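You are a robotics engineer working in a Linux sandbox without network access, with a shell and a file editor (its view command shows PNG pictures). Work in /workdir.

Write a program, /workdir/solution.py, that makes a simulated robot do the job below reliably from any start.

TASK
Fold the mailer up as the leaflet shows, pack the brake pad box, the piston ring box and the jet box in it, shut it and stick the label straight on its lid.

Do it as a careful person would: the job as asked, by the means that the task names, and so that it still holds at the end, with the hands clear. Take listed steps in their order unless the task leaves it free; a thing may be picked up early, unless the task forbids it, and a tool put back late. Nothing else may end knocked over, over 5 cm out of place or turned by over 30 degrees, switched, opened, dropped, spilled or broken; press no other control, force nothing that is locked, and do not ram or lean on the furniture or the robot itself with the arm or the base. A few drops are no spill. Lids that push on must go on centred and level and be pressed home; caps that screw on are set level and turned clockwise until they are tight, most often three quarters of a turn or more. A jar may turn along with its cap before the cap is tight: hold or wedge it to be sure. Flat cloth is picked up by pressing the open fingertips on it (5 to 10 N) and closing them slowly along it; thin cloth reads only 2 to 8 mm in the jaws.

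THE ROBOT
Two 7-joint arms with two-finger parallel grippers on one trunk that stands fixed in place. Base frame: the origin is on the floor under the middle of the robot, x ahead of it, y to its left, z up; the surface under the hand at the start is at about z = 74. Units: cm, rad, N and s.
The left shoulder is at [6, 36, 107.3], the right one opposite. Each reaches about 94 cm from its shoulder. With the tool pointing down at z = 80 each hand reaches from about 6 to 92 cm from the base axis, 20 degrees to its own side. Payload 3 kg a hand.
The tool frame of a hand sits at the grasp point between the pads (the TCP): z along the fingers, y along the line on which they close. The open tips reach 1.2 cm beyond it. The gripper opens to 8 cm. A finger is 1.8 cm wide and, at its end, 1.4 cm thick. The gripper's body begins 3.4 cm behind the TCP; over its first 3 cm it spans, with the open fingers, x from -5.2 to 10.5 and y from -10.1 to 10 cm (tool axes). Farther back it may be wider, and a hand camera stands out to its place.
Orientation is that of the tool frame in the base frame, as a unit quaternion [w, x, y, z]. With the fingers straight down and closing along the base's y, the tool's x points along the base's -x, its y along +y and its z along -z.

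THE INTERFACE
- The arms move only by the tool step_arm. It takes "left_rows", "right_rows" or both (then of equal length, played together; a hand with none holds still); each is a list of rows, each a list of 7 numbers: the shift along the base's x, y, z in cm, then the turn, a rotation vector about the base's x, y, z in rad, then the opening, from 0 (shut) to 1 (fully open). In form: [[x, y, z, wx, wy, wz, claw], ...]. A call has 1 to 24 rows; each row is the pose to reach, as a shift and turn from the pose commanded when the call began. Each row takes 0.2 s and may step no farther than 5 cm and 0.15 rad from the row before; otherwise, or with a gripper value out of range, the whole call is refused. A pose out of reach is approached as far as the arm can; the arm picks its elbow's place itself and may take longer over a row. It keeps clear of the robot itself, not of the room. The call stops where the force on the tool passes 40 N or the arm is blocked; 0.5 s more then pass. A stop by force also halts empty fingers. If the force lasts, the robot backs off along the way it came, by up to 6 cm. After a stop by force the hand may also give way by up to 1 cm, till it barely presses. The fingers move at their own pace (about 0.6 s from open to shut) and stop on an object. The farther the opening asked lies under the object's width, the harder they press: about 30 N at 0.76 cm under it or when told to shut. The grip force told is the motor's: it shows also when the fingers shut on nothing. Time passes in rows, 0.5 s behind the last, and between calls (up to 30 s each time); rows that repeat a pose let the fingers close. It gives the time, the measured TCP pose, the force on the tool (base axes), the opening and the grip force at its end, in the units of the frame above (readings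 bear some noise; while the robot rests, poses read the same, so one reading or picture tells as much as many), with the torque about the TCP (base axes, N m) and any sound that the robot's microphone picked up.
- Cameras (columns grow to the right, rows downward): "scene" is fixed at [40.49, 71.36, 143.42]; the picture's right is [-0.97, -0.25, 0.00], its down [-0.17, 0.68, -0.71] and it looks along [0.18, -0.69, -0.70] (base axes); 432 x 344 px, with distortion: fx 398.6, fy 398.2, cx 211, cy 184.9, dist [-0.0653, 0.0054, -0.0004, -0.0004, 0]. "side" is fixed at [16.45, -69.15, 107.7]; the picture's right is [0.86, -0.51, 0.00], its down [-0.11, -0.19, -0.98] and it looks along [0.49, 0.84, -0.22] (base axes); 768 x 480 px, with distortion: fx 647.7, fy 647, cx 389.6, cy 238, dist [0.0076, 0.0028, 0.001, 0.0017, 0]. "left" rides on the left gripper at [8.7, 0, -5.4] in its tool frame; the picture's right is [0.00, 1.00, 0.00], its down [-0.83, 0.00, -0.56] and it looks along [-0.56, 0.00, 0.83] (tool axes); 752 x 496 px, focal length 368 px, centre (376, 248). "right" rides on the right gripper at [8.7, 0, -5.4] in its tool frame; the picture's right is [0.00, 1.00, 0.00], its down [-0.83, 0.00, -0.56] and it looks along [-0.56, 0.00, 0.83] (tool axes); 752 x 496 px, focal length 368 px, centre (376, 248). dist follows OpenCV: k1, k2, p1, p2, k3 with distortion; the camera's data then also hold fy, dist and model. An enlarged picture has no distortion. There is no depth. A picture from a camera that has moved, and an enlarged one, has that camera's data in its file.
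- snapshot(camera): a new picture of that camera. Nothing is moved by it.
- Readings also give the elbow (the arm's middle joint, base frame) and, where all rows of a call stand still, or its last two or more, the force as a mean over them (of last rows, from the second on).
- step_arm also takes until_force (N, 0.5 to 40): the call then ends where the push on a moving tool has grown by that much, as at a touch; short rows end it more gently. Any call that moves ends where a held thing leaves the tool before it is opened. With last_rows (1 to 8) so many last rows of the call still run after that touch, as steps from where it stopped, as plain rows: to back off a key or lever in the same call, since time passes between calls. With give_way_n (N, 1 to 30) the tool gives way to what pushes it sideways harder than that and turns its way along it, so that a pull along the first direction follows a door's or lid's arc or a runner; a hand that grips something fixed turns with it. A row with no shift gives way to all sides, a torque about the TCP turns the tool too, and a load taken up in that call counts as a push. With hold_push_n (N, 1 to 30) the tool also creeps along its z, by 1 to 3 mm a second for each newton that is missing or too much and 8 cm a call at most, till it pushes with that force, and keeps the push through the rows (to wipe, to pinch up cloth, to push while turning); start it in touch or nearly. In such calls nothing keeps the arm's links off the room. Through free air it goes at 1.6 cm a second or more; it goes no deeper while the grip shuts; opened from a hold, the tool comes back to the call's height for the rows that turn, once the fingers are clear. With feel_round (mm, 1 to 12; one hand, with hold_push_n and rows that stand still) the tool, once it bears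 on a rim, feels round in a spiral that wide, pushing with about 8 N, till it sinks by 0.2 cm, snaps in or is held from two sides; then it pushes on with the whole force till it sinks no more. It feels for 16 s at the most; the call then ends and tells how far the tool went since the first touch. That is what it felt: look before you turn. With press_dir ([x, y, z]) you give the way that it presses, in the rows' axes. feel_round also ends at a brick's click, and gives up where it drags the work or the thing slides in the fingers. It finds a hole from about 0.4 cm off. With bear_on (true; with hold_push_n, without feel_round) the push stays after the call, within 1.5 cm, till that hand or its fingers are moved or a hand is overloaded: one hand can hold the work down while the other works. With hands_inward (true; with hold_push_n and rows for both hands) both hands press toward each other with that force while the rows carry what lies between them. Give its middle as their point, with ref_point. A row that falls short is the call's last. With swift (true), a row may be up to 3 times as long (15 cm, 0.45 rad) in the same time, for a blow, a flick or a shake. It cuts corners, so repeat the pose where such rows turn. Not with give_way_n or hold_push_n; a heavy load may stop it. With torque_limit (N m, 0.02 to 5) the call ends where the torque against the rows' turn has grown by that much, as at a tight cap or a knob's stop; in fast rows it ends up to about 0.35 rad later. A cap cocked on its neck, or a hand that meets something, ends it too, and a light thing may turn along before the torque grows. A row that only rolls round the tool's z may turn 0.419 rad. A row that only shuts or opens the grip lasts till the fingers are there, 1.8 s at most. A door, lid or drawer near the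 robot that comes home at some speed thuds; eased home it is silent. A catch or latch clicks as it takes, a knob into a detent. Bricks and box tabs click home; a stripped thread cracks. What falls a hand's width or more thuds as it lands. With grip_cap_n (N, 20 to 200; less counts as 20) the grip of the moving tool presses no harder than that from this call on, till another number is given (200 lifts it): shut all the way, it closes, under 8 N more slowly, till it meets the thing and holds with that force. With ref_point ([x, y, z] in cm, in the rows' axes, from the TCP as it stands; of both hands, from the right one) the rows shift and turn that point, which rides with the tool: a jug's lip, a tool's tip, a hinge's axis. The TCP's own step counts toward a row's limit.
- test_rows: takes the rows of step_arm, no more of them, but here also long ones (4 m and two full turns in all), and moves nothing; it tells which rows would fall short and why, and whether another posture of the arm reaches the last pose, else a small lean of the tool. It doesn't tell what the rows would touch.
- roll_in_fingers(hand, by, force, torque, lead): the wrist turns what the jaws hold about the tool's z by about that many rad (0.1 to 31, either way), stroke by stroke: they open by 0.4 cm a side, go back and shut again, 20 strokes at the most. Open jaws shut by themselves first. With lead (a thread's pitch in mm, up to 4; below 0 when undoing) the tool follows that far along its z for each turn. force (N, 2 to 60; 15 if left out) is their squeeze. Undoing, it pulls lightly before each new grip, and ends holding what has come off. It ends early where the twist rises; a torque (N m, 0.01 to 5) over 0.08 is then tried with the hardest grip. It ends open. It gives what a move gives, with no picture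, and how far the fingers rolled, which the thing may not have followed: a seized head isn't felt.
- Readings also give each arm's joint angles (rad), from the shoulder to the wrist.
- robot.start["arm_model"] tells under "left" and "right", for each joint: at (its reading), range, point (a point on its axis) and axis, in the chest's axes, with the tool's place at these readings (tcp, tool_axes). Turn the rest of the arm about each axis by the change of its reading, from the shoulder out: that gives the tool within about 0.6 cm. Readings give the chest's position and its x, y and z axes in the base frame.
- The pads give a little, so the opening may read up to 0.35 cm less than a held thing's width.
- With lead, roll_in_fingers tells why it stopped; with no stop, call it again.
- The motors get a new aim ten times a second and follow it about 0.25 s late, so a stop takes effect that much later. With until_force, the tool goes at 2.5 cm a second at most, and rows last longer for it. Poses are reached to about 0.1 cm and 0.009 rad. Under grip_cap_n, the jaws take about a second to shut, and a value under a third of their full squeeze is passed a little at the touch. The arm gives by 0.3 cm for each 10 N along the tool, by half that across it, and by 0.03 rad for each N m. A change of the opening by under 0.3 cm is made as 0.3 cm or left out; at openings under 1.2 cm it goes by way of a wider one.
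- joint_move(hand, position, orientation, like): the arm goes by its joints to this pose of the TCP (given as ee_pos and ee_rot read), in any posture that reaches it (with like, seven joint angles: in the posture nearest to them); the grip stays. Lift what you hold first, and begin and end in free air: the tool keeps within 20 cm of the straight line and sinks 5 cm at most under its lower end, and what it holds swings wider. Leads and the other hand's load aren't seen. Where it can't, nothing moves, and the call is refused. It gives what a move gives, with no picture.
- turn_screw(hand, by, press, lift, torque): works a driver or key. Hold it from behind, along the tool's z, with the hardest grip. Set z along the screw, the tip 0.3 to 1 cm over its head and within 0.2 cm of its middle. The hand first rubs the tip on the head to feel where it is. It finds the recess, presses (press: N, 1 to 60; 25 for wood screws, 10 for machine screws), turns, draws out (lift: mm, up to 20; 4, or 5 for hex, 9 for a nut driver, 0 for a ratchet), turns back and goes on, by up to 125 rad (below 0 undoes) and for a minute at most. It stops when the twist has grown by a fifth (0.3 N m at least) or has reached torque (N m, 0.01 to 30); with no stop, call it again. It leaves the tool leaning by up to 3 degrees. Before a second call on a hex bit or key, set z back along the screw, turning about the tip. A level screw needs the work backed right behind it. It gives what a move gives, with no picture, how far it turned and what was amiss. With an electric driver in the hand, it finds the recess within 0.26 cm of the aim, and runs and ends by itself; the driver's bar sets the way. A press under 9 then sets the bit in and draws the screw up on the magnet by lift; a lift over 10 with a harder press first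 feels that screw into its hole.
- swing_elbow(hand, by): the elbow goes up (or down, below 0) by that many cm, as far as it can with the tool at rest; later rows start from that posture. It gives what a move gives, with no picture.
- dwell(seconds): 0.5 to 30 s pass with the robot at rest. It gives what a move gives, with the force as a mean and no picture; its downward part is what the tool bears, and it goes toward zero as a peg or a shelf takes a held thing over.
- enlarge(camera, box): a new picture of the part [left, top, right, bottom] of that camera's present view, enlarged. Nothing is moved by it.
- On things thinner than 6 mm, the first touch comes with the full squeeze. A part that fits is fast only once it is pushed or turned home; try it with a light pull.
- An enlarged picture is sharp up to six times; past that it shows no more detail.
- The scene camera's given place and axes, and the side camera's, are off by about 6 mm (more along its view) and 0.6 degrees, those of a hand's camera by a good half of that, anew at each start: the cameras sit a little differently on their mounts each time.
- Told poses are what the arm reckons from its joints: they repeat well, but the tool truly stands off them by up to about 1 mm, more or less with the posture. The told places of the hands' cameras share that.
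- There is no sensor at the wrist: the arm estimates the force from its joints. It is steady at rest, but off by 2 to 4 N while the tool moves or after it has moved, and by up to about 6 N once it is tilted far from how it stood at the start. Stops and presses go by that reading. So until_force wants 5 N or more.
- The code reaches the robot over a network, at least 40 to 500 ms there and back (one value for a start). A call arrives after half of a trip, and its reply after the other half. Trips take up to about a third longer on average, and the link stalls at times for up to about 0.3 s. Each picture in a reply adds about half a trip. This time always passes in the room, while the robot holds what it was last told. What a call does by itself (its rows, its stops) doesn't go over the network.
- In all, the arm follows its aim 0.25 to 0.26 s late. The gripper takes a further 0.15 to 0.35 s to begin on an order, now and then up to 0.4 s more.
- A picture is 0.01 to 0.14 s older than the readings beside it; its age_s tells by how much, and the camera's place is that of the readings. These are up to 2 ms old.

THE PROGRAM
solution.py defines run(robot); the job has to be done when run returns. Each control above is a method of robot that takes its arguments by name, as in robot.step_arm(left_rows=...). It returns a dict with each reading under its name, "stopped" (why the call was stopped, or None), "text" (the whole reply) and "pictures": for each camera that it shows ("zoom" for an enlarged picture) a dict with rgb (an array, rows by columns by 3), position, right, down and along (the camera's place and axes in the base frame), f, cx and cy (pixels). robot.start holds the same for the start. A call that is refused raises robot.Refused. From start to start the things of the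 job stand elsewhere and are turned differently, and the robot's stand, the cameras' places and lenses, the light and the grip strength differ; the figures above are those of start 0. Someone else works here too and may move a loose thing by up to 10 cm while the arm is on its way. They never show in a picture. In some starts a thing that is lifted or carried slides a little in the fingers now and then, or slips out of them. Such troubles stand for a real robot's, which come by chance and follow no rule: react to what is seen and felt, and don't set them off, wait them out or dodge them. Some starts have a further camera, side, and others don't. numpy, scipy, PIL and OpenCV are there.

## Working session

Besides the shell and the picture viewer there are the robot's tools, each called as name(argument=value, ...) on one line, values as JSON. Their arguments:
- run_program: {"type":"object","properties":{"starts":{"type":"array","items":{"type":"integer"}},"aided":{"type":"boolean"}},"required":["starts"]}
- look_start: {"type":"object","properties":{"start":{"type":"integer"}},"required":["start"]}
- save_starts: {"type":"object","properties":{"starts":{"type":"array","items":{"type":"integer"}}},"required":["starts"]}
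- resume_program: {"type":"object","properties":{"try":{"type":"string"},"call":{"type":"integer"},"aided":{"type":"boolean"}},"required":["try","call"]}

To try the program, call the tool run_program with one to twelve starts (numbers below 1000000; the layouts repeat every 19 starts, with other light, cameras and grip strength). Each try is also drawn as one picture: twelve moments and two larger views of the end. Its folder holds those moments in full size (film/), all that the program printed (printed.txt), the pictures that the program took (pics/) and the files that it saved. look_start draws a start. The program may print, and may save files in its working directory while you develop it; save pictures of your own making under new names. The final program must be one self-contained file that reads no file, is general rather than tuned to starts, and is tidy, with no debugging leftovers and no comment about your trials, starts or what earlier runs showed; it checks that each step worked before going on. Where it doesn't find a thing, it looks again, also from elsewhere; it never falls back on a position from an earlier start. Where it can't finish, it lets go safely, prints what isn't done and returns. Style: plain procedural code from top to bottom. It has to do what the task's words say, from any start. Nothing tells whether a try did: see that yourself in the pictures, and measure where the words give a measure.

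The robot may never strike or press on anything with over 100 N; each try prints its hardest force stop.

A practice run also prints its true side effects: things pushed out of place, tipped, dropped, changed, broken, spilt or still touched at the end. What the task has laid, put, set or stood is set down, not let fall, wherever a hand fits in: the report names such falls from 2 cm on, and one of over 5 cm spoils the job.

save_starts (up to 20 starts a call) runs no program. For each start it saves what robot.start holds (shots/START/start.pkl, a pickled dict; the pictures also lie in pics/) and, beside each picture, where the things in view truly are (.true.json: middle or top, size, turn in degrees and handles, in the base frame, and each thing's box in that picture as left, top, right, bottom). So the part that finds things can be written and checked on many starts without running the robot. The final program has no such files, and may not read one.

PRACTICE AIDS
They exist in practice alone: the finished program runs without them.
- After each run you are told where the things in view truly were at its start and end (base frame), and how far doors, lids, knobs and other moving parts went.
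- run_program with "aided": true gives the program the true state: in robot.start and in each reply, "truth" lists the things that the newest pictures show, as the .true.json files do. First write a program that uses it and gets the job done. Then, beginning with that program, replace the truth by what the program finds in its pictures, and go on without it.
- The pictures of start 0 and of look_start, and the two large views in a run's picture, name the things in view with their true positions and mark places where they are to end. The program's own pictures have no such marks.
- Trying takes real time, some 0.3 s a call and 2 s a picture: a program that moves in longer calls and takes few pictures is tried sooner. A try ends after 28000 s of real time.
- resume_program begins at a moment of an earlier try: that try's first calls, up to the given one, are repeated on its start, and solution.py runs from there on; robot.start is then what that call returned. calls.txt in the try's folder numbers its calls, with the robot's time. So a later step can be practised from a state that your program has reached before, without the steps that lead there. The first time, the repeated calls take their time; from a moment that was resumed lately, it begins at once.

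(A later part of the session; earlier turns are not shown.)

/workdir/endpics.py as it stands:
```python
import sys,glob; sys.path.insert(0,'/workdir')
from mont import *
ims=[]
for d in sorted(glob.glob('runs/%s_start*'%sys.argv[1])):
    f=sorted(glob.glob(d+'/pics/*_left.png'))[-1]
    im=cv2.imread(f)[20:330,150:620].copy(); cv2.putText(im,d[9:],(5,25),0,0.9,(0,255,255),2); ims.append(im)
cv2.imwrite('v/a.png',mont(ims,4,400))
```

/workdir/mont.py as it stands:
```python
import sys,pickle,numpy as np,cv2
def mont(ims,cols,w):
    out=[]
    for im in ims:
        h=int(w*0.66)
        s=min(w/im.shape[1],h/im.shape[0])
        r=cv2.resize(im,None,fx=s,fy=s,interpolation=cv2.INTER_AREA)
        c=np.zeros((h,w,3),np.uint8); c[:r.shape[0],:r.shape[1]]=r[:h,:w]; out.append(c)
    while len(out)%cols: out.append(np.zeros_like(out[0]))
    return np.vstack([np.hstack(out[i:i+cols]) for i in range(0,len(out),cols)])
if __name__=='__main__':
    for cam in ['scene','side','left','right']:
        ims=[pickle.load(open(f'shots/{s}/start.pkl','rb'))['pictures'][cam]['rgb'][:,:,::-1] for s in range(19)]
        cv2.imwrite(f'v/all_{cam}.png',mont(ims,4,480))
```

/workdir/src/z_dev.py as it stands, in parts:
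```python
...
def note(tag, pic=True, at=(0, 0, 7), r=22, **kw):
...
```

run_program(starts=[191,192,193,194,195,196,197,198,199,200])

```text
start 191: the program ran to its end; ended at 1064 s after 476 calls; force stops 0; side effects: none; picture: runs/145_start191/film.png
truly, at the start (base frame, cm): mailer middle [47.1, -10.4, 74.1], turned -109.0 degrees; brake pad box middle [66.4, 17.8, 74.9], turned 38.0 degrees; mailer inside top [47.5, -10.5, 74.3], turned -109.0 degrees; piston ring box middle [81.3, 20.3, 74.8], turned -135.0 degrees; jet box middle [65.6, 5.7, 74.8], turned -105.0 degrees; label middle [64.3, -39.0, 81.5], turned -89.0 degrees; mailer right wall top middle [41.5, -26.7, 74.1], turned to 0.0 degrees (shut 90.0, open 0.0); mailer right outer wall middle [42.8, -23.0, 74.1], turned to 0.0 degrees (shut 90.0, open 0.0); mailer right inner wall middle [40.2, -30.3, 74.1], turned to 0.0 degrees (shut 90.0, open 0.0); mailer right back ear middle [52.2, -25.1, 74.1], turned to 0.0 degrees (shut 90.0, open 0.0); mailer right front ear middle [34.1, -18.8, 74.1], turned to -0.0 degrees (shut 90.0, open 0.0); mailer left inner wall middle [54.0, 9.6, 74.1], turned to 0.0 degrees (shut 90.0, open 0.0); mailer left wall top middle [52.8, 6.0, 74.1], turned to 0.0 degrees (shut 90.0, open 0.0); mailer right lid wing middle [61.6, -27.4, 74.1], turned to 0.0 degrees (shut 90.0, open 0.0); mailer back wall middle [56.3, -13.5, 74.1], turned to -0.0 degrees (shut 90.0, open 0.0); mailer front wall middle [38.0, -7.2, 74.1], turned to 0.0 degrees (shut 90.0, open 0.0)
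truly, at the end (base frame, cm): mailer middle [47.0, -1.9, 74.1], turned -92.0 degrees; brake pad box middle [47.3, 2.0, 75.2], turned 87.0 degrees; mailer inside top [47.4, -1.9, 74.3], turned -92.0 degrees; piston ring box middle [49.3, -5.5, 75.1], turned -94.0 degrees; jet box middle [44.4, -4.5, 75.1], turned -3.0 degrees; label middle [47.2, -3.8, 81.2], turned -92.0 degrees; mailer left wall top middle [47.3, 7.6, 81.3], turned to 88.7 degrees (shut 90.0, open 0.0); mailer right wall top middle [46.7, -11.4, 81.3], turned to 88.9 degrees (shut 90.0, open 0.0); mailer left outer wall middle [47.3, 8.0, 77.7], turned to 89.6 degrees (shut 90.0, open 0.0); mailer right outer wall middle [46.7, -11.7, 77.7], turned to 89.6 degrees (shut 90.0, open 0.0); mailer left lid wing middle [47.4, 6.4, 78.4], turned to 98.3 degrees (shut 90.0, open 0.0); mailer left front ear middle [43.9, 7.7, 77.6], turned to 90.0 degrees (shut 90.0, open 0.0); mailer right front ear middle [43.3, -11.3, 77.6], turned to 90.0 degrees (shut 90.0, open 0.0); mailer left inner wall middle [47.3, 7.3, 77.8], turned to 90.8 degrees (shut 90.0, open 0.0); mailer right lid wing middle [46.9, -10.0, 78.4], turned to 103.1 degrees (shut 90.0, open 0.0); mailer right inner wall middle [46.7, -11.0, 77.8], turned to 90.6 degrees (shut 90.0, open 0.0)
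truly, parts that move: mailer right wall top turns from 90 (shut) to 0 (open) degrees: 0 at the start, -0.3 to 98.1 on the way, 88.9 at the end; mailer right outer wall turns from 90 (shut) to 0 (open) degrees: 0 at the start, -1.5 to 90.6 on the way, 89.6 at the end; mailer right inner wall turns from 90 (shut) to 0 (open) degrees: 0 at the start, 0 to 108.5 on the way, 90.6 at the end; mailer right back ear turns from 90 (shut) to 0 (open) degrees: 0 at the start, 0 to 172 on the way, 90 at the end; mailer right front ear turns from 90 (shut) to 0 (open) degrees: -0 at the start, -41.8 to 172 on the way, 90 at the end; mailer left inner wall turns from 90 (shut) to 0 (open) degrees: 0 at the start, 0 to 110 on the way, 90.8 at the end; mailer left wall top turns from 90 (shut) to 0 (open) degrees: 0 at the start, -0.3 to 99.2 on the way, 88.7 at the end; mailer right lid wing turns from 90 (shut) to 0 (open) degrees: 0 at the start, -5.2 to 172 on the way, 103.1 at the end
The mailer is folded, packed, shut and labelled.

start 192: the program ran to its end; ended at 1146 s after 482 calls; force stops 1, the hardest at 40 N; side effects: none; picture: runs/145_start192/film.png
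truly, at the start (base frame, cm): mailer middle [42.6, 0.1, 74.1], turned -99.0 degrees; brake pad box middle [62.1, 26.0, 74.9], turned -91.0 degrees; mailer inside top [43.0, 0.0, 74.3], turned -99.0 degrees; piston ring box middle [72.3, 24.9, 74.8], turned -158.0 degrees; jet box middle [70.1, 15.6, 74.8], turned -111.0 degrees; label middle [63.6, -29.5, 81.5], turned -84.0 degrees; mailer left inner wall middle [46.0, 20.9, 74.1], turned to 0.0 degrees (shut 90.0, open 0.0); mailer left wall top middle [45.4, 17.1, 74.1], turned to 0.0 degrees (shut 90.0, open 0.0); mailer left back ear middle [54.0, 10.6, 74.1], turned to 0.0 degrees (shut 90.0, open 0.0); mailer left outer wall middle [44.7, 13.3, 74.1], turned to 0.0 degrees (shut 90.0, open 0.0); mailer right back ear middle [50.0, -13.6, 74.1], turned to 0.0 degrees (shut 90.0, open 0.0); mailer right lid wing middle [59.7, -14.3, 74.1], turned to 0.0 degrees (shut 90.0, open 0.0); mailer left lid wing middle [63.4, 8.2, 74.1], turned to 0.0 degrees (shut 90.0, open 0.0); label feeder middle [67.6, -29.1, 77.7], turned -84.0 degrees; mailer right outer wall middle [40.4, -13.1, 74.1], turned to 0.0 degrees (shut 90.0, open 0.0); mailer right wall top middle [39.8, -17.0, 74.1], turned to 0.0 degrees (shut 90.0, open 0.0)
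truly, at the end (base frame, cm): mailer middle [46.7, 0.5, 74.1], turned -91.0 degrees; brake pad box middle [46.8, 4.4, 75.2], turned -93.0 degrees; mailer inside top [47.0, 0.5, 74.3], turned -91.0 degrees; piston ring box middle [49.0, -3.0, 75.1], turned -93.0 degrees; jet box middle [44.0, -2.4, 75.1], turned -2.0 degrees; label middle [46.8, -1.3, 81.2], turned -91.0 degrees; mailer right wall top middle [46.4, -9.0, 81.3], turned to 89.2 degrees (shut 90.0, open 0.0); mailer left wall top middle [46.9, 10.0, 81.3], turned to 89.0 degrees (shut 90.0, open 0.0); mailer right outer wall middle [46.4, -9.3, 77.7], turned to 89.6 degrees (shut 90.0, open 0.0); mailer left outer wall middle [46.9, 10.4, 77.7], turned to 89.6 degrees (shut 90.0, open 0.0); mailer right front ear middle [43.0, -8.9, 77.6], turned to 90.0 degrees (shut 90.0, open 0.0); mailer right lid wing middle [46.6, -7.6, 78.4], turned to 103.1 degrees (shut 90.0, open 0.0); mailer right inner wall middle [46.5, -8.6, 77.8], turned to 90.2 degrees (shut 90.0, open 0.0); mailer left lid wing middle [47.0, 8.8, 78.4], turned to 97.9 degrees (shut 90.0, open 0.0); mailer left front ear middle [43.4, 10.1, 77.6], turned to 90.0 degrees (shut 90.0, open 0.0); mailer left inner wall middle [46.8, 9.6, 77.8], turned to 90.4 degrees (shut 90.0, open 0.0)
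truly, parts that move: mailer left inner wall turns from 90 (shut) to 0 (open) degrees: 0 at the start, 0 to 106.8 on the way, 90.4 at the end; mailer left wall top turns from 90 (shut) to 0 (open) degrees: 0 at the start, -0.3 to 99.2 on the way, 89 at the end; mailer left back ear turns from 90 (shut) to 0 (open) degrees: 0 at the start, 0 to 172 on the way, 90 at the end; mailer left outer wall turns from 90 (shut) to 0 (open) degrees: 0 at the start, -0.5 to 90.7 on the way, 89.6 at the end; mailer right back ear turns from 90 (shut) to 0 (open) degrees: 0 at the start, 0 to 172 on the way, 89.8 at the end; mailer right lid wing turns from 90 (shut) to 0 (open) degrees: 0 at the start, -5.3 to 172 on the way, 103.1 at the end; mailer left lid wing turns from 90 (shut) to 0 (open) degrees: 0 at the start, -6.9 to 164.7 on the way, 97.9 at the end; mailer right outer wall turns from 90 (shut) to 0 (open) degrees: 0 at the start, -0.3 to 90.6 on the way, 89.6 at the end
The mailer is folded, packed, shut and labelled.

start 193: the program ran to its end; ended at 1016 s after 471 calls; force stops 1, the hardest at 40 N; side effects: none; picture: runs/145_start193/film.png
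truly, at the start (base frame, cm): mailer middle [48.6, -11.8, 74.1], turned -72.0 degrees; brake pad box middle [54.6, 18.9, 74.9], turned -107.0 degrees; mailer inside top [49.0, -11.7, 74.3], turned -72.0 degrees; piston ring box middle [74.1, 15.2, 74.8], turned 80.0 degrees; jet box middle [64.2, 17.4, 74.8], turned 9.0 degrees; label middle [60.6, -40.9, 81.5], turned -61.0 degrees; mailer left back ear middle [53.8, 2.8, 74.2], turned to 0.0 degrees (shut 90.0, open 0.0); mailer left inner wall middle [42.0, 8.2, 74.1], turned to 0.0 degrees (shut 90.0, open 0.0); mailer right outer wall middle [52.8, -24.6, 74.1], turned to 0.0 degrees (shut 90.0, open 0.0); mailer right wall top middle [54.1, -28.3, 74.2], turned to -0.0 degrees (shut 90.0, open 0.0); mailer left lid wing middle [63.3, 5.0, 74.2], turned to 0.0 degrees (shut 90.0, open 0.0); mailer left wall top middle [43.2, 4.6, 74.1], turned to 0.0 degrees (shut 90.0, open 0.0); mailer right inner wall middle [55.3, -31.9, 74.1], turned to -0.0 degrees (shut 90.0, open 0.0); label feeder middle [64.2, -38.9, 77.7], turned -61.0 degrees; mailer right back ear middle [61.6, -20.5, 74.2], turned to 0.0 degrees (shut 90.0, open 0.0); mailer left outer wall middle [44.4, 0.9, 74.1], turned to 0.0 degrees (shut 90.0, open 0.0)
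truly, at the end (base frame, cm): mailer middle [46.4, -2.0, 74.1], turned -90.0 degrees; brake pad box middle [46.4, 2.1, 75.2], turned -93.0 degrees; mailer inside top [46.8, -2.0, 74.3], turned -90.0 degrees; piston ring box middle [48.8, -5.7, 75.1], turned 86.0 degrees; jet box middle [43.8, -4.8, 75.1], turned -3.0 degrees; label middle [46.6, -4.1, 81.2], turned -90.0 degrees; mailer right wall top middle [46.4, -11.6, 81.3], turned to 87.5 degrees (shut 90.0, open 0.0); mailer left wall top middle [46.4, 7.5, 81.3], turned to 88.1 degrees (shut 90.0, open 0.0); mailer right outer wall middle [46.4, -11.9, 77.7], turned to 89.6 degrees (shut 90.0, open 0.0); mailer left outer wall middle [46.4, 7.8, 77.7], turned to 89.6 degrees (shut 90.0, open 0.0); mailer left lid wing middle [46.5, 6.3, 78.4], turned to 98.2 degrees (shut 90.0, open 0.0); mailer left front ear middle [43.0, 7.5, 77.6], turned to 90.0 degrees (shut 90.0, open 0.0); mailer right front ear middle [42.9, -11.5, 77.6], turned to 89.9 degrees (shut 90.0, open 0.0); mailer right inner wall middle [46.4, -11.2, 77.8], turned to 91.9 degrees (shut 90.0, open 0.0); mailer right lid wing middle [46.5, -10.1, 78.4], turned to 103.1 degrees (shut 90.0, open 0.0); mailer left inner wall middle [46.4, 7.1, 77.8], turned to 91.3 degrees (shut 90.0, open 0.0)
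truly, parts that move: mailer left back ear turns from 90 (shut) to 0 (open) degrees: 0 at the start, 0 to 172 on the way, 90 at the end; mailer left inner wall turns from 90 (shut) to 0 (open) degrees: 0 at the start, 0 to 110.5 on the way, 91.3 at the end; mailer right outer wall turns from 90 (shut) to 0 (open) degrees: 0 at the start, -1.2 to 91 on the way, 89.6 at the end; mailer right wall top turns from 90 (shut) to 0 (open) degrees: -0 at the start, -0.3 to 94.3 on the way, 87.5 at the end; mailer left lid wing turns from 90 (shut) to 0 (open) degrees: 0 at the start, -5.1 to 165.2 on the way, 98.2 at the end; mailer left wall top turns from 90 (shut) to 0 (open) degrees: 0 at the start, -0.3 to 99.2 on the way, 88.1 at the end; mailer right inner wall turns from 90 (shut) to 0 (open) degrees: -0 at the start, -0 to 111.3 on the way, 91.9 at the end; mailer right back ear turns from 90 (shut) to 0 (open) degrees: 0 at the start, 0 to 172 on the way, 89.8 at the end
The mailer is folded, packed, shut and labelled.

start 194: the program ran to its end; ended at 1241 s after 487 calls; force stops 0; side effects: none; picture: runs/145_start194/film.png
truly, at the start (base frame, cm): mailer middle [45.8, 4.1, 74.1], turned -92.0 degrees; brake pad box middle [60.4, 34.5, 74.9], turned -105.0 degrees; mailer inside top [46.2, 4.1, 74.3], turned -92.0 degrees; piston ring box middle [71.7, 23.6, 74.8], turned 62.0 degrees; jet box middle [59.4, 24.1, 74.8], turned -101.0 degrees; label middle [63.5, -21.7, 81.5], turned -92.0 degrees; mailer right outer wall middle [45.4, -9.3, 74.1], turned to 0.0 degrees (shut 90.0, open 0.0); mailer left inner wall middle [46.5, 25.2, 74.1], turned to 0.0 degrees (shut 90.0, open 0.0); mailer right wall top middle [45.3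, -13.2, 74.1], turned to 0.0 degrees (shut 90.0, open 0.0); mailer right back ear middle [55.0, -8.5, 74.1], turned to 0.0 degrees (shut 90.0, open 0.0); mailer right inner wall middle [45.1, -17.0, 74.1], turned to 0.0 degrees (shut 90.0, open 0.0); mailer left wall top middle [46.3, 21.4, 74.1], turned to 0.0 degrees (shut 90.0, open 0.0); mailer right front ear middle [35.8, -7.9, 74.1], turned to -0.0 degrees (shut 90.0, open 0.0); mailer back wall middle [55.5, 3.8, 74.1], turned to -0.0 degrees (shut 90.0, open 0.0); mailer left outer wall middle [46.2, 17.5, 74.1], turned to 0.0 degrees (shut 90.0, open 0.0); mailer front wall middle [36.1, 4.4, 74.1], turned to 0.0 degrees (shut 90.0, open 0.0)
truly, at the end (base frame, cm): mailer middle [46.3, 8.4, 74.1], turned -92.0 degrees; brake pad box middle [46.5, 12.4, 75.2], turned -93.0 degrees; mailer inside top [46.7, 8.4, 74.3], turned -92.0 degrees; piston ring box middle [48.5, 4.6, 75.1], turned 87.0 degrees; jet box middle [43.6, 5.5, 75.1], turned -2.0 degrees; label middle [46.3, 6.2, 81.2], turned -92.0 degrees; mailer left wall top middle [46.6, 17.9, 81.3], turned to 88.3 degrees (shut 90.0, open 0.0); mailer right wall top middle [45.9, -1.1, 81.3], turned to 87.9 degrees (shut 90.0, open 0.0); mailer left outer wall middle [46.7, 18.2, 77.7], turned to 89.6 degrees (shut 90.0, open 0.0); mailer right outer wall middle [45.9, -1.5, 77.7], turned to 89.6 degrees (shut 90.0, open 0.0); mailer left lid wing middle [46.7, 16.7, 78.4], turned to 97.5 degrees (shut 90.0, open 0.0); mailer left front ear middle [43.2, 18.0, 77.6], turned to 90.0 degrees (shut 90.0, open 0.0); mailer left inner wall middle [46.6, 17.5, 77.8], turned to 91.1 degrees (shut 90.0, open 0.0); mailer right front ear middle [42.5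, -1.0, 77.6], turned to 89.9 degrees (shut 90.0, open 0.0); mailer right inner wall middle [45.9, -0.8, 77.8], turned to 91.5 degrees (shut 90.0, open 0.0); mailer right lid wing middle [46.1, 0.3, 78.4], turned to 103.1 degrees (shut 90.0, open 0.0)
truly, parts that move: mailer right outer wall turns from 90 (shut) to 0 (open) degrees: 0 at the start, -0.9 to 90.6 on the way, 89.6 at the end; mailer left inner wall turns from 90 (shut) to 0 (open) degrees: 0 at the start, 0 to 112.7 on the way, 91.1 at the end; mailer right wall top turns from 90 (shut) to 0 (open) degrees: 0 at the start, -0.3 to 98.2 on the way, 87.9 at the end; mailer right back ear turns from 90 (shut) to 0 (open) degrees: 0 at the start, 0 to 172 on the way, 89.8 at the end; mailer right inner wall turns from 90 (shut) to 0 (open) degrees: 0 at the start, 0 to 109.2 on the way, 91.5 at the end; mailer left wall top turns from 90 (shut) to 0 (open) degrees: 0 at the start, -0.3 to 99.1 on the way, 88.3 at the end; mailer right front ear turns from 90 (shut) to 0 (open) degrees: -0 at the start, -40.3 to 172 on the way, 89.9 at the end; mailer back wall turns from 90 (shut) to 0 (open) degrees: -0 at the start, -0 to 133.7 on the way, 90.7 at the end
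The mailer is folded, packed, shut and labelled.

start 195: the program ran to its end; ended at 1089 s after 479 calls; force stops 0; side effects: none; picture: runs/145_start195/film.png
truly, at the start (base frame, cm): mailer middle [46.9, -9.7, 74.1], turned -107.0 degrees; brake pad box middle [67.8, 14.3, 74.9], turned 109.0 degrees; mailer inside top [47.3, -9.8, 74.3], turned -107.0 degrees; piston ring box middle [78.2, 11.8, 74.8], turned 150.0 degrees; jet box middle [51.7, 18.9, 74.8], turned -130.0 degrees; label middle [72.9, -38.5, 81.5], turned -90.0 degrees; mailer right lid wing middle [62.0, -26.2, 74.1], turned to 0.0 degrees (shut 90.0, open 0.0); mailer right back ear middle [52.5, -24.2, 74.1], turned to 0.0 degrees (shut 90.0, open 0.0); mailer lid middle [65.3, -15.3, 74.1], turned to -0.0 degrees (shut 90.0, open 0.0); mailer left inner wall middle [53.1, 10.5, 74.1], turned to 0.0 degrees (shut 90.0, open 0.0); mailer back wall middle [56.2, -12.5, 74.1], turned to -0.0 degrees (shut 90.0, open 0.0); mailer left wall top middle [52.0, 6.9, 74.1], turned to 0.0 degrees (shut 90.0, open 0.0); mailer right outer wall middle [43.0, -22.5, 74.1], turned to 0.0 degrees (shut 90.0, open 0.0); mailer tuck flap middle [74.1, -18.0, 74.1], turned to -0.0 degrees (shut 90.0, open 0.0); mailer right wall top middle [41.9, -26.2, 74.1], turned to 0.0 degrees (shut 90.0, open 0.0); label feeder middle [77.0, -38.5, 77.7], turned -90.0 degrees
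truly, at the end (base frame, cm): mailer middle [46.5, -1.9, 74.1], turned -92.0 degrees; brake pad box middle [46.8, 2.0, 75.2], turned 86.0 degrees; mailer inside top [46.9, -1.9, 74.3], turned -92.0 degrees; piston ring box middle [48.7, -5.5, 75.1], turned 177.0 degrees; jet box middle [43.8, -4.6, 75.1], turned -2.0 degrees; label middle [46.7, -4.1, 81.2], turned -93.0 degrees; mailer left wall top middle [46.8, 7.6, 81.3], turned to 88.8 degrees (shut 90.0, open 0.0); mailer right wall top middle [46.1, -11.4, 81.3], turned to 89.0 degrees (shut 90.0, open 0.0); mailer left outer wall middle [46.8, 7.9, 77.7], turned to 89.6 degrees (shut 90.0, open 0.0); mailer right outer wall middle [46.1, -11.8, 77.7], turned to 89.6 degrees (shut 90.0, open 0.0); mailer left lid wing middle [46.9, 6.4, 78.4], turned to 98.3 degrees (shut 90.0, open 0.0); mailer left front ear middle [43.4, 7.7, 77.6], turned to 90.0 degrees (shut 90.0, open 0.0); mailer right front ear middle [42.7, -11.3, 77.6], turned to 89.9 degrees (shut 90.0, open 0.0); mailer left inner wall middle [46.8, 7.2, 77.8], turned to 90.6 degrees (shut 90.0, open 0.0); mailer right lid wing middle [46.3, -10.0, 78.4], turned to 103.1 degrees (shut 90.0, open 0.0); mailer right inner wall middle [46.1, -11.1, 77.8], turned to 90.4 degrees (shut 90.0, open 0.0)
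truly, parts that move: mailer right lid wing turns from 90 (shut) to 0 (open) degrees: 0 at the start, -4.7 to 172 on the way, 103.1 at the end; mailer right back ear turns from 90 (shut) to 0 (open) degrees: 0 at the start, 0 to 172 on the way, 89.8 at the end; mailer lid turns from 90 (shut) to 0 (open) degrees: -0 at the start, -7.4 to 91.5 on the way, 91.5 at the end; mailer left inner wall turns from 90 (shut) to 0 (open) degrees: 0 at the start, 0 to 109.8 on the way, 90.6 at the end; mailer back wall turns from 90 (shut) to 0 (open) degrees: -0 at the start, -0 to 133.7 on the way, 90.7 at the end; mailer left wall top turns from 90 (shut) to 0 (open) degrees: 0 at the start, -0.3 to 99.2 on the way, 88.8 at the end; mailer right outer wall turns from 90 (shut) to 0 (open) degrees: 0 at the start, -2.5 to 90.7 on the way, 89.6 at the end; mailer tuck flap turns from 90 (shut) to 0 (open) degrees: -0 at the start, -0.8 to 114.4 on the way, 88.1 at the end
The mailer is folded, packed, shut and labelled.

start 196: the program ran to its end; ended at 1170 s after 491 calls; force stops 0; side effects: none; picture: runs/145_start196/film.png
truly, at the start (base frame, cm): mailer middle [48.4, 0.9, 74.1], turned -102.0 degrees; brake pad box middle [62.2, 22.8, 74.9], turned 179.0 degrees; mailer inside top [48.8, 0.8, 74.3], turned -102.0 degrees; piston ring box middle [72.0, 20.1, 74.8], turned 33.0 degrees; jet box middle [76.2, 30.4, 74.8], turned -9.0 degrees; label middle [59.6, -23.4, 81.5], turned -120.0 degrees; mailer right wall top middle [44.9, -16.0, 74.1], turned to 0.0 degrees (shut 90.0, open 0.0); mailer right inner wall middle [44.1, -19.8, 74.1], turned to 0.0 degrees (shut 90.0, open 0.0); mailer right outer wall middle [45.7, -12.2,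 74.1], turned to 0.0 degrees (shut 90.0, open 0.0); mailer right back ear middle [55.3, -13.0, 74.1], turned to 0.0 degrees (shut 90.0, open 0.0); label feeder middle [63.1, -25.4, 77.7], turned -120.0 degrees; mailer left inner wall middle [52.7, 21.6, 74.1], turned to 0.0 degrees (shut 90.0, open 0.0); mailer left wall top middle [51.9, 17.9, 74.1], turned to 0.0 degrees (shut 90.0, open 0.0); mailer left front ear middle [41.5, 14.9, 74.1], turned to -0.0 degrees (shut 90.0, open 0.0); mailer left outer wall middle [51.1, 14.0, 74.1], turned to 0.0 degrees (shut 90.0, open 0.0); mailer right lid wing middle [65.0, -14.1, 74.1], turned to 0.0 degrees (shut 90.0, open 0.0)
truly, at the end (base frame, cm): mailer middle [46.3, 6.4, 74.1], turned -92.0 degrees; brake pad box middle [46.5, 10.7, 75.2], turned -96.0 degrees; mailer inside top [46.7, 6.4, 74.3], turned -92.0 degrees; piston ring box middle [48.6, 2.9, 75.1], turned 86.0 degrees; jet box middle [43.6, 3.9, 75.1], turned -3.0 degrees; label middle [46.3, 4.4, 81.2], turned -93.0 degrees; mailer right wall top middle [46.0, -3.1, 81.3], turned to 88.3 degrees (shut 90.0, open 0.0); mailer left wall top middle [46.7, 15.9, 81.3], turned to 88.7 degrees (shut 90.0, open 0.0); mailer right outer wall middle [45.9, -3.4, 77.7], turned to 89.6 degrees (shut 90.0, open 0.0); mailer left outer wall middle [46.7, 16.2, 77.7], turned to 89.6 degrees (shut 90.0, open 0.0); mailer right front ear middle [42.5, -3.0, 77.6], turned to 89.9 degrees (shut 90.0, open 0.0); mailer right lid wing middle [46.1, -1.7, 78.4], turned to 103.1 degrees (shut 90.0, open 0.0); mailer left lid wing middle [46.8, 14.8, 78.4], turned to 96.9 degrees (shut 90.0, open 0.0); mailer right inner wall middle [46.0, -2.7, 77.8], turned to 91.2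 degrees (shut 90.0, open 0.0); mailer left front ear middle [43.2, 16.0, 77.6], turned to 90.0 degrees (shut 90.0, open 0.0); mailer left inner wall middle [46.6, 15.5, 77.8], turned to 90.7 degrees (shut 90.0, open 0.0)
truly, parts that move: mailer right wall top turns from 90 (shut) to 0 (open) degrees: 0 at the start, -0.3 to 98.5 on the way, 88.3 at the end; mailer right inner wall turns from 90 (shut) to 0 (open) degrees: 0 at the start, 0 to 106.1 on the way, 91.2 at the end; mailer right outer wall turns from 90 (shut) to 0 (open) degrees: 0 at the start, -0.6 to 90.6 on the way, 89.6 at the end; mailer right back ear turns from 90 (shut) to 0 (open) degrees: 0 at the start, 0 to 172 on the way, 89.8 at the end; mailer left inner wall turns from 90 (shut) to 0 (open) degrees: 0 at the start, 0 to 107.1 on the way, 90.7 at the end; mailer left wall top turns from 90 (shut) to 0 (open) degrees: 0 at the start, -0.3 to 99.2 on the way, 88.7 at the end; mailer left front ear turns from 90 (shut) to 0 (open) degrees: -0 at the start, -48.5 to 172 on the way, 90 at the end; mailer left outer wall turns from 90 (shut) to 0 (open) degrees: 0 at the start, -0.1 to 90.6 on the way, 89.6 at the end
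The mailer is folded, packed, shut and labelled.

start 197: the program ran to its end; ended at 1076 s after 503 calls; force stops 0; side effects: none; picture: runs/145_start197/film.png
truly, at the start (base frame, cm): mailer middle [51.0, 3.2, 74.1], turned -100.0 degrees; brake pad box middle [71.4, 26.2, 74.9], turned 83.0 degrees; mailer inside top [51.4, 3.2, 74.3], turned -100.0 degrees; piston ring box middle [83.5, 27.6, 74.8], turned -4.0 degrees; jet box middle [71.8, 19.0, 74.8], turned -95.0 degrees; label middle [73.2, -24.6, 81.5], turned -99.0 degrees; label feeder middle [77.2, -25.2, 77.7], turned -99.0 degrees; mailer left inner wall middle [54.5, 24.0, 74.1], turned to 0.0 degrees (shut 90.0, open 0.0); mailer left wall top middle [53.9, 20.3, 74.1], turned to 0.0 degrees (shut 90.0, open 0.0); mailer right lid wing middle [68.1, -11.2, 74.1], turned to 0.0 degrees (shut 90.0, open 0.0); mailer left outer wall middle [53.2, 16.4, 74.1], turned to 0.0 degrees (shut 90.0, open 0.0); mailer left front ear middle [43.6, 16.9, 74.1], turned to -0.0 degrees (shut 90.0, open 0.0); mailer right back ear middle [58.4, -10.4, 74.1], turned to 0.0 degrees (shut 90.0, open 0.0); mailer left back ear middle [62.5, 13.7, 74.1], turned to 0.0 degrees (shut 90.0, open 0.0); mailer lid middle [70.0, 0.0, 74.1], turned to -0.0 degrees (shut 90.0, open 0.0); mailer right wall top middle [48.1, -13.8, 74.1], turned to 0.0 degrees (shut 90.0, open 0.0)
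truly, at the end (base frame, cm): mailer middle [49.2, 5.3, 74.1], turned -92.0 degrees; brake pad box middle [49.4, 9.2, 75.2], turned 84.0 degrees; mailer inside top [49.6, 5.3, 74.3], turned -92.0 degrees; piston ring box middle [51.6, 1.8, 75.1], turned -3.0 degrees; jet box middle [46.6, 2.7, 75.1], turned -2.0 degrees; label middle [49.1, 3.2, 81.2], turned -92.0 degrees; mailer left wall top middle [49.4, 14.8, 81.3], turned to 89.2 degrees (shut 90.0, open 0.0); mailer right wall top middle [48.9, -4.2, 81.3], turned to 88.6 degrees (shut 90.0, open 0.0); mailer left outer wall middle [49.4, 15.1, 77.7], turned to 89.6 degrees (shut 90.0, open 0.0); mailer right outer wall middle [48.9, -4.6, 77.7], turned to 89.6 degrees (shut 90.0, open 0.0); mailer left lid wing middle [49.5, 13.6, 78.4], turned to 97.2 degrees (shut 90.0, open 0.0); mailer left front ear middle [46.0, 14.9, 77.6], turned to 90.0 degrees (shut 90.0, open 0.0); mailer left inner wall middle [49.4, 14.4, 77.8], turned to 90.3 degrees (shut 90.0, open 0.0); mailer right front ear middle [45.5, -4.1, 77.6], turned to 90.0 degrees (shut 90.0, open 0.0); mailer right lid wing middle [49.1, -2.8, 78.4], turned to 103.1 degrees (shut 90.0, open 0.0); mailer right inner wall middle [48.9, -3.9, 77.8], turned to 90.9 degrees (shut 90.0, open 0.0)
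truly, parts that move: mailer left inner wall turns from 90 (shut) to 0 (open) degrees: 0 at the start, 0 to 109.4 on the way, 90.3 at the end; mailer left wall top turns from 90 (shut) to 0 (open) degrees: 0 at the start, -0.3 to 99.2 on the way, 89.2 at the end; mailer right lid wing turns from 90 (shut) to 0 (open) degrees: 0 at the start, -4.7 to 172 on the way, 103.1 at the end; mailer left outer wall turns from 90 (shut) to 0 (open) degrees: 0 at the start, -0.6 to 90.6 on the way, 89.6 at the end; mailer left front ear turns from 90 (shut) to 0 (open) degrees: -0 at the start, -41.5 to 172 on the way, 90 at the end; mailer right back ear turns from 90 (shut) to 0 (open) degrees: 0 at the start, 0 to 172 on the way, 89.7 at the end; mailer left back ear turns from 90 (shut) to 0 (open) degrees: 0 at the start, 0 to 172 on the way, 90 at the end; mailer lid turns from 90 (shut) to 0 (open) degrees: -0 at the start, -6.9 to 91.5 on the way, 91.4 at the end
The mailer is folded, packed, shut and labelled.

start 198: the program ran to its end; ended at 1130 s after 509 calls; force stops 0; side effects: none; picture: runs/145_start198/film.png
truly, at the start (base frame, cm): mailer middle [45.6, -2.4, 74.1], turned -100.0 degrees; brake pad box middle [70.9, 18.4, 74.9], turned -85.0 degrees; mailer inside top [45.9, -2.5, 74.3], turned -100.0 degrees; piston ring box middle [78.8, 4.8, 74.8], turned 106.0 degrees; jet box middle [85.3, 19.2, 74.8], turned -116.0 degrees; label middle [68.5, -32.7, 81.5], turned -121.0 degrees; mailer right lid wing middle [62.6, -16.9, 74.1], turned to 0.0 degrees (shut 90.0, open 0.0); label feeder middle [72.0, -34.8, 77.7], turned -121.0 degrees; mailer right back ear middle [52.9, -16.1, 74.1], turned to 0.0 degrees (shut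 90.0, open 0.0); mailer lid middle [64.5, -5.7, 74.1], turned to -0.0 degrees (shut 90.0, open 0.0); mailer tuck flap middle [73.6, -7.3, 74.1], turned to -0.0 degrees (shut 90.0, open 0.0); mailer back wall middle [55.1, -4.0, 74.1], turned to -0.0 degrees (shut 90.0, open 0.0); mailer right wall top middle [42.6, -19.4, 74.1], turned to 0.0 degrees (shut 90.0, open 0.0); mailer right outer wall middle [43.3, -15.6, 74.1], turned to 0.0 degrees (shut 90.0, open 0.0); mailer left inner wall middle [49.2, 18.4, 74.1], turned to 0.0 degrees (shut 90.0, open 0.0); mailer right inner wall middle [41.9, -23.2, 74.1], turned to 0.0 degrees (shut 90.0, open 0.0)
truly, at the end (base frame, cm): mailer middle [46.2, -1.9, 74.1], turned -93.0 degrees; brake pad box middle [46.5, 1.9, 75.2], turned -95.0 degrees; mailer inside top [46.6, -2.0, 74.3], turned -93.0 degrees; piston ring box middle [48.4, -5.4, 75.1], turned 175.0 degrees; jet box middle [43.6, -4.6, 75.1], turned -4.0 degrees; label middle [45.3, -3.9, 81.2], turned -93.0 degrees; mailer left wall top middle [46.7, 7.6, 81.3], turned to 88.8 degrees (shut 90.0, open 0.0); mailer right wall top middle [45.8, -11.4, 81.3], turned to 88.3 degrees (shut 90.0, open 0.0); mailer left outer wall middle [46.7, 7.9, 77.7], turned to 89.6 degrees (shut 90.0, open 0.0); mailer left lid wing middle [46.8, 6.4, 78.4], turned to 97.8 degrees (shut 90.0, open 0.0); mailer left front ear middle [43.3, 7.7, 77.6], turned to 90.0 degrees (shut 90.0, open 0.0); mailer right outer wall middle [45.7, -11.8, 77.7], turned to 89.6 degrees (shut 90.0, open 0.0); mailer left inner wall middle [46.7, 7.2, 77.8], turned to 90.7 degrees (shut 90.0, open 0.0); mailer right front ear middle [42.4, -11.3, 77.6], turned to 89.9 degrees (shut 90.0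, open 0.0); mailer right inner wall middle [45.8, -11.1, 77.8], turned to 91.1 degrees (shut 90.0, open 0.0); mailer right lid wing middle [46.0, -10.0, 78.4], turned to 103.1 degrees (shut 90.0, open 0.0)
truly, parts that move: mailer right lid wing turns from 90 (shut) to 0 (open) degrees: 0 at the start, -5.3 to 172 on the way, 103.1 at the end; mailer right back ear turns from 90 (shut) to 0 (open) degrees: 0 at the start, 0 to 172 on the way, 89.7 at the end; mailer lid turns from 90 (shut) to 0 (open) degrees: -0 at the start, -7.5 to 91.5 on the way, 91.5 at the end; mailer tuck flap turns from 90 (shut) to 0 (open) degrees: -0 at the start, -1 to 114.4 on the way, 88.1 at the end; mailer back wall turns from 90 (shut) to 0 (open) degrees: -0 at the start, -0 to 133.3 on the way, 90.7 at the end; mailer right wall top turns from 90 (shut) to 0 (open) degrees: 0 at the start, -0.3 to 98.7 on the way, 88.3 at the end; mailer right outer wall turns from 90 (shut) to 0 (open) degrees: 0 at the start, -1 to 90.5 on the way, 89.6 at the end; mailer left inner wall turns from 90 (shut) to 0 (open) degrees: 0 at the start, 0 to 108.8 on the way, 90.7 at the end
The mailer is folded, packed, shut and labelled.

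start 199: the program ran to its end; ended at 1114 s after 512 calls; force stops 1, the hardest at 40 N; side effects: none; picture: runs/145_start199/film.png
truly, at the start (base frame, cm): mailer middle [36.4, 14.7, 74.1], turned -100.0 degrees; brake pad box middle [54.9, 31.3, 74.9], turned -80.0 degrees; mailer inside top [36.8, 14.7, 74.3], turned -100.0 degrees; piston ring box middle [70.5, 35.0, 74.8], turned 149.0 degrees; jet box middle [69.9, 25.4, 74.8], turned 162.0 degrees; label middle [53.0, -18.5, 81.5], turned -111.0 degrees; mailer right lid wing middle [53.4, 0.2, 74.1], turned to 0.0 degrees (shut 90.0, open 0.0); mailer right back ear middle [43.7, 1.0, 74.1], turned to 0.0 degrees (shut 90.0, open 0.0); label feeder middle [56.7, -20.0, 77.7], turned -111.0 degrees; mailer right wall top middle [33.4, -2.3, 74.1], turned to 0.0 degrees (shut 90.0, open 0.0); mailer right inner wall middle [32.8, -6.1, 74.1], turned to 0.0 degrees (shut 90.0, open 0.0); mailer right outer wall middle [34.1, 1.5, 74.1], turned to 0.0 degrees (shut 90.0, open 0.0); mailer lid middle [55.4, 11.4, 74.1], turned to -0.0 degrees (shut 90.0, open 0.0); mailer back wall middle [46.0, 13.0, 74.1], turned to -0.0 degrees (shut 90.0, open 0.0); mailer tuck flap middle [64.4, 9.8, 74.1], turned to -0.0 degrees (shut 90.0, open 0.0); mailer left inner wall middle [40.1, 35.5, 74.1], turned to 0.0 degrees (shut 90.0, open 0.0)
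truly, at the end (base frame, cm): mailer middle [46.7, 11.5, 74.1], turned -92.0 degrees; brake pad box middle [47.2, 15.3, 75.2], turned -92.0 degrees; mailer inside top [47.1, 11.5, 74.3], turned -92.0 degrees; piston ring box middle [49.2, 8.2, 75.1], turned 178.0 degrees; jet box middle [44.3, 8.8, 75.1], turned 178.0 degrees; label middle [46.9, 9.6, 81.2], turned -92.0 degrees; mailer right wall top middle [46.5, 2.0, 81.3], turned to 88.8 degrees (shut 90.0, open 0.0); mailer left wall top middle [47.0, 21.0, 81.3], turned to 88.7 degrees (shut 90.0, open 0.0); label feeder middle [56.8, -20.0, 77.7], turned -111.0 degrees; mailer right outer wall middle [46.5, 1.6, 77.7], turned to 89.6 degrees (shut 90.0, open 0.0); mailer left outer wall middle [47.0, 21.3, 77.7], turned to 89.6 degrees (shut 90.0, open 0.0); mailer right front ear middle [43.0, 2.1, 77.6], turned to 90.0 degrees (shut 90.0, open 0.0); mailer left lid wing middle [47.1, 19.9, 78.4], turned to 96.1 degrees (shut 90.0, open 0.0); mailer right lid wing middle [46.6, 3.4, 78.4], turned to 103.1 degrees (shut 90.0, open 0.0); mailer right inner wall middle [46.5, 2.4, 77.8], turned to 90.6 degrees (shut 90.0, open 0.0); mailer left front ear middle [43.6, 21.1, 77.6], turned to 90.0 degrees (shut 90.0, open 0.0)
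truly, parts that move: mailer right lid wing turns from 90 (shut) to 0 (open) degrees: 0 at the start, 0 to 172 on the way, 103.1 at the end; mailer right back ear turns from 90 (shut) to 0 (open) degrees: 0 at the start, 0 to 172 on the way, 90 at the end; mailer right wall top turns from 90 (shut) to 0 (open) degrees: 0 at the start, -0.3 to 99 on the way, 88.8 at the end; mailer right inner wall turns from 90 (shut) to 0 (open) degrees: 0 at the start, 0 to 109.7 on the way, 90.6 at the end; mailer right outer wall turns from 90 (shut) to 0 (open) degrees: 0 at the start, -0.4 to 90.6 on the way, 89.6 at the end; mailer lid turns from 90 (shut) to 0 (open) degrees: -0 at the start, -7.1 to 91.5 on the way, 91.5 at the end; mailer back wall turns from 90 (shut) to 0 (open) degrees: -0 at the start, -0 to 133.1 on the way, 90.7 at the end; mailer tuck flap turns from 90 (shut) to 0 (open) degrees: -0 at the start, -0.3 to 114.4 on the way, 88.1 at the end
The mailer is folded, packed, shut and labelled.

start 200: the program ran to its end; ended at 1048 s after 483 calls; force stops 0; side effects: none; picture: runs/145_start200/film.png
truly, at the start (base frame, cm): mailer middle [43.2, -5.6, 74.1], turned -82.0 degrees; brake pad box middle [59.4, 22.4, 74.9], turned 0.0 degrees; mailer inside top [43.6, -5.5, 74.3], turned -82.0 degrees; piston ring box middle [75.8, 19.3, 74.8], turned -114.0 degrees; jet box middle [67.3, 15.3, 74.8], turned -96.0 degrees; label middle [58.5, -30.2, 81.5], turned -100.0 degrees; label feeder middle [62.5, -30.9, 77.7], turned -100.0 degrees; mailer left back ear middle [51.0, 7.9, 74.1], turned to 0.0 degrees (shut 90.0, open 0.0); mailer left inner wall middle [40.3, 15.3, 74.1], turned to 0.0 degrees (shut 90.0, open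 0.0); mailer left wall top middle [40.9, 11.6, 74.1], turned to 0.0 degrees (shut 90.0, open 0.0); mailer left lid wing middle [60.8, 8.3, 74.1], turned to 0.0 degrees (shut 90.0, open 0.0); mailer right lid wing middle [63.8, -14.2, 74.1], turned to 0.0 degrees (shut 90.0, open 0.0); mailer left outer wall middle [41.4, 7.7, 74.1], turned to 0.0 degrees (shut 90.0, open 0.0); mailer right back ear middle [54.3, -16.4, 74.1], turned to 0.0 degrees (shut 90.0, open 0.0); mailer leaflet middle [87.6, -3.0, 88.5], turned -90.0 degrees; mailer back wall middle [52.8, -4.3, 74.1], turned to -0.0 degrees (shut 90.0, open 0.0)
truly, at the end (base frame, cm): mailer middle [46.1, -0.3, 74.1], turned -93.0 degrees; brake pad box middle [46.5, 3.7, 75.2], turned 87.0 degrees; mailer inside top [46.5, -0.3, 74.3], turned -93.0 degrees; piston ring box middle [48.6, -4.4, 75.1], turned -93.0 degrees; jet box middle [43.6, -3.2, 75.1], turned -3.0 degrees; label middle [46.2, -2.5, 81.2], turned -93.0 degrees; mailer left wall top middle [46.6, 9.2, 81.3], turned to 88.1 degrees (shut 90.0, open 0.0); mailer right wall top middle [45.7, -9.8, 81.3], turned to 88.7 degrees (shut 90.0, open 0.0); mailer left outer wall middle [46.6, 9.5, 77.7], turned to 89.6 degrees (shut 90.0, open 0.0); mailer right outer wall middle [45.7, -10.2, 77.7], turned to 89.6 degrees (shut 90.0, open 0.0); mailer left lid wing middle [46.7, 8.0, 78.4], turned to 97.5 degrees (shut 90.0, open 0.0); mailer left front ear middle [43.2, 9.3, 77.6], turned to 90.0 degrees (shut 90.0, open 0.0); mailer left inner wall middle [46.6, 8.8, 77.8], turned to 91.4 degrees (shut 90.0, open 0.0); mailer right front ear middle [42.3, -9.6, 77.6], turned to 89.9 degrees (shut 90.0, open 0.0); mailer right lid wing middle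 [45.9, -8.4, 78.4], turned to 103.1 degrees (shut 90.0, open 0.0); mailer right inner wall middle [45.7, -9.4, 77.8], turned to 90.7 degrees (shut 90.0, open 0.0)
truly, parts that move: mailer left back ear turns from 90 (shut) to 0 (open) degrees: 0 at the start, 0 to 172 on the way, 90 at the end; mailer left inner wall turns from 90 (shut) to 0 (open) degrees: 0 at the start, 0 to 109 on the way, 91.4 at the end; mailer left wall top turns from 90 (shut) to 0 (open) degrees: 0 at the start, -0.3 to 99.3 on the way, 88.1 at the end; mailer left lid wing turns from 90 (shut) to 0 (open) degrees: 0 at the start, -6.5 to 163.6 on the way, 97.5 at the end; mailer right lid wing turns from 90 (shut) to 0 (open) degrees: 0 at the start, -5 to 172 on the way, 103.1 at the end; mailer left outer wall turns from 90 (shut) to 0 (open) degrees: 0 at the start, -0.4 to 90.6 on the way, 89.6 at the end; mailer right back ear turns from 90 (shut) to 0 (open) degrees: 0 at the start, 0 to 172 on the way, 89.7 at the end; mailer back wall turns from 90 (shut) to 0 (open) degrees: -0 at the start, -0 to 133.5 on the way, 90.7 at the end
The mailer is folded, packed, shut and labelled.
```

```bash
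cd /workdir && cmp solution.py runs/145_start200/solution.py && cmp solution.py bak/final_145.py && echo "solution.py is the file that ran"; grep -c "DEV\|note(\|truth\|open(\|imread\|pickle" solution.py; grep -n -i "#.*\(start [0-9]\|trial\|earlier run\)" solution.py; python3 endpics.py 145
```

```text
solution.py is the file that ran
0
```

View /workdir/v/a.png

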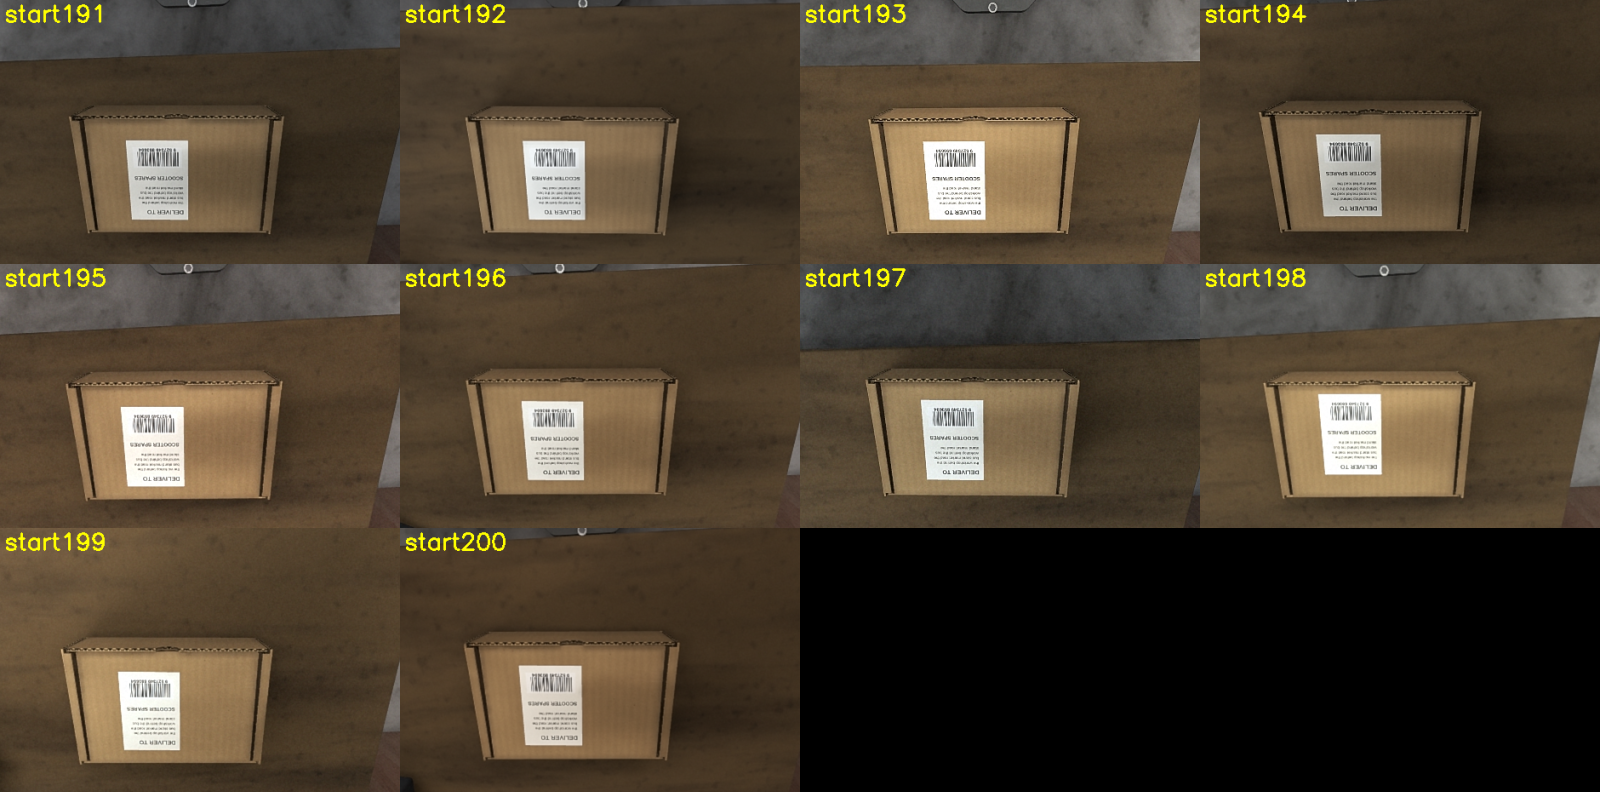

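```bash
cd /workdir && cmp solution.py bak/final_145.py && echo identical && python3 -m py_compile solution.py && echo compiles && wc -l solution.py && grep -nE "open\(|truth|pickle|imread|imwrite|np\.load|np\.save" solution.py | head
```

```text
identical
compiles
1883 solution.py
```

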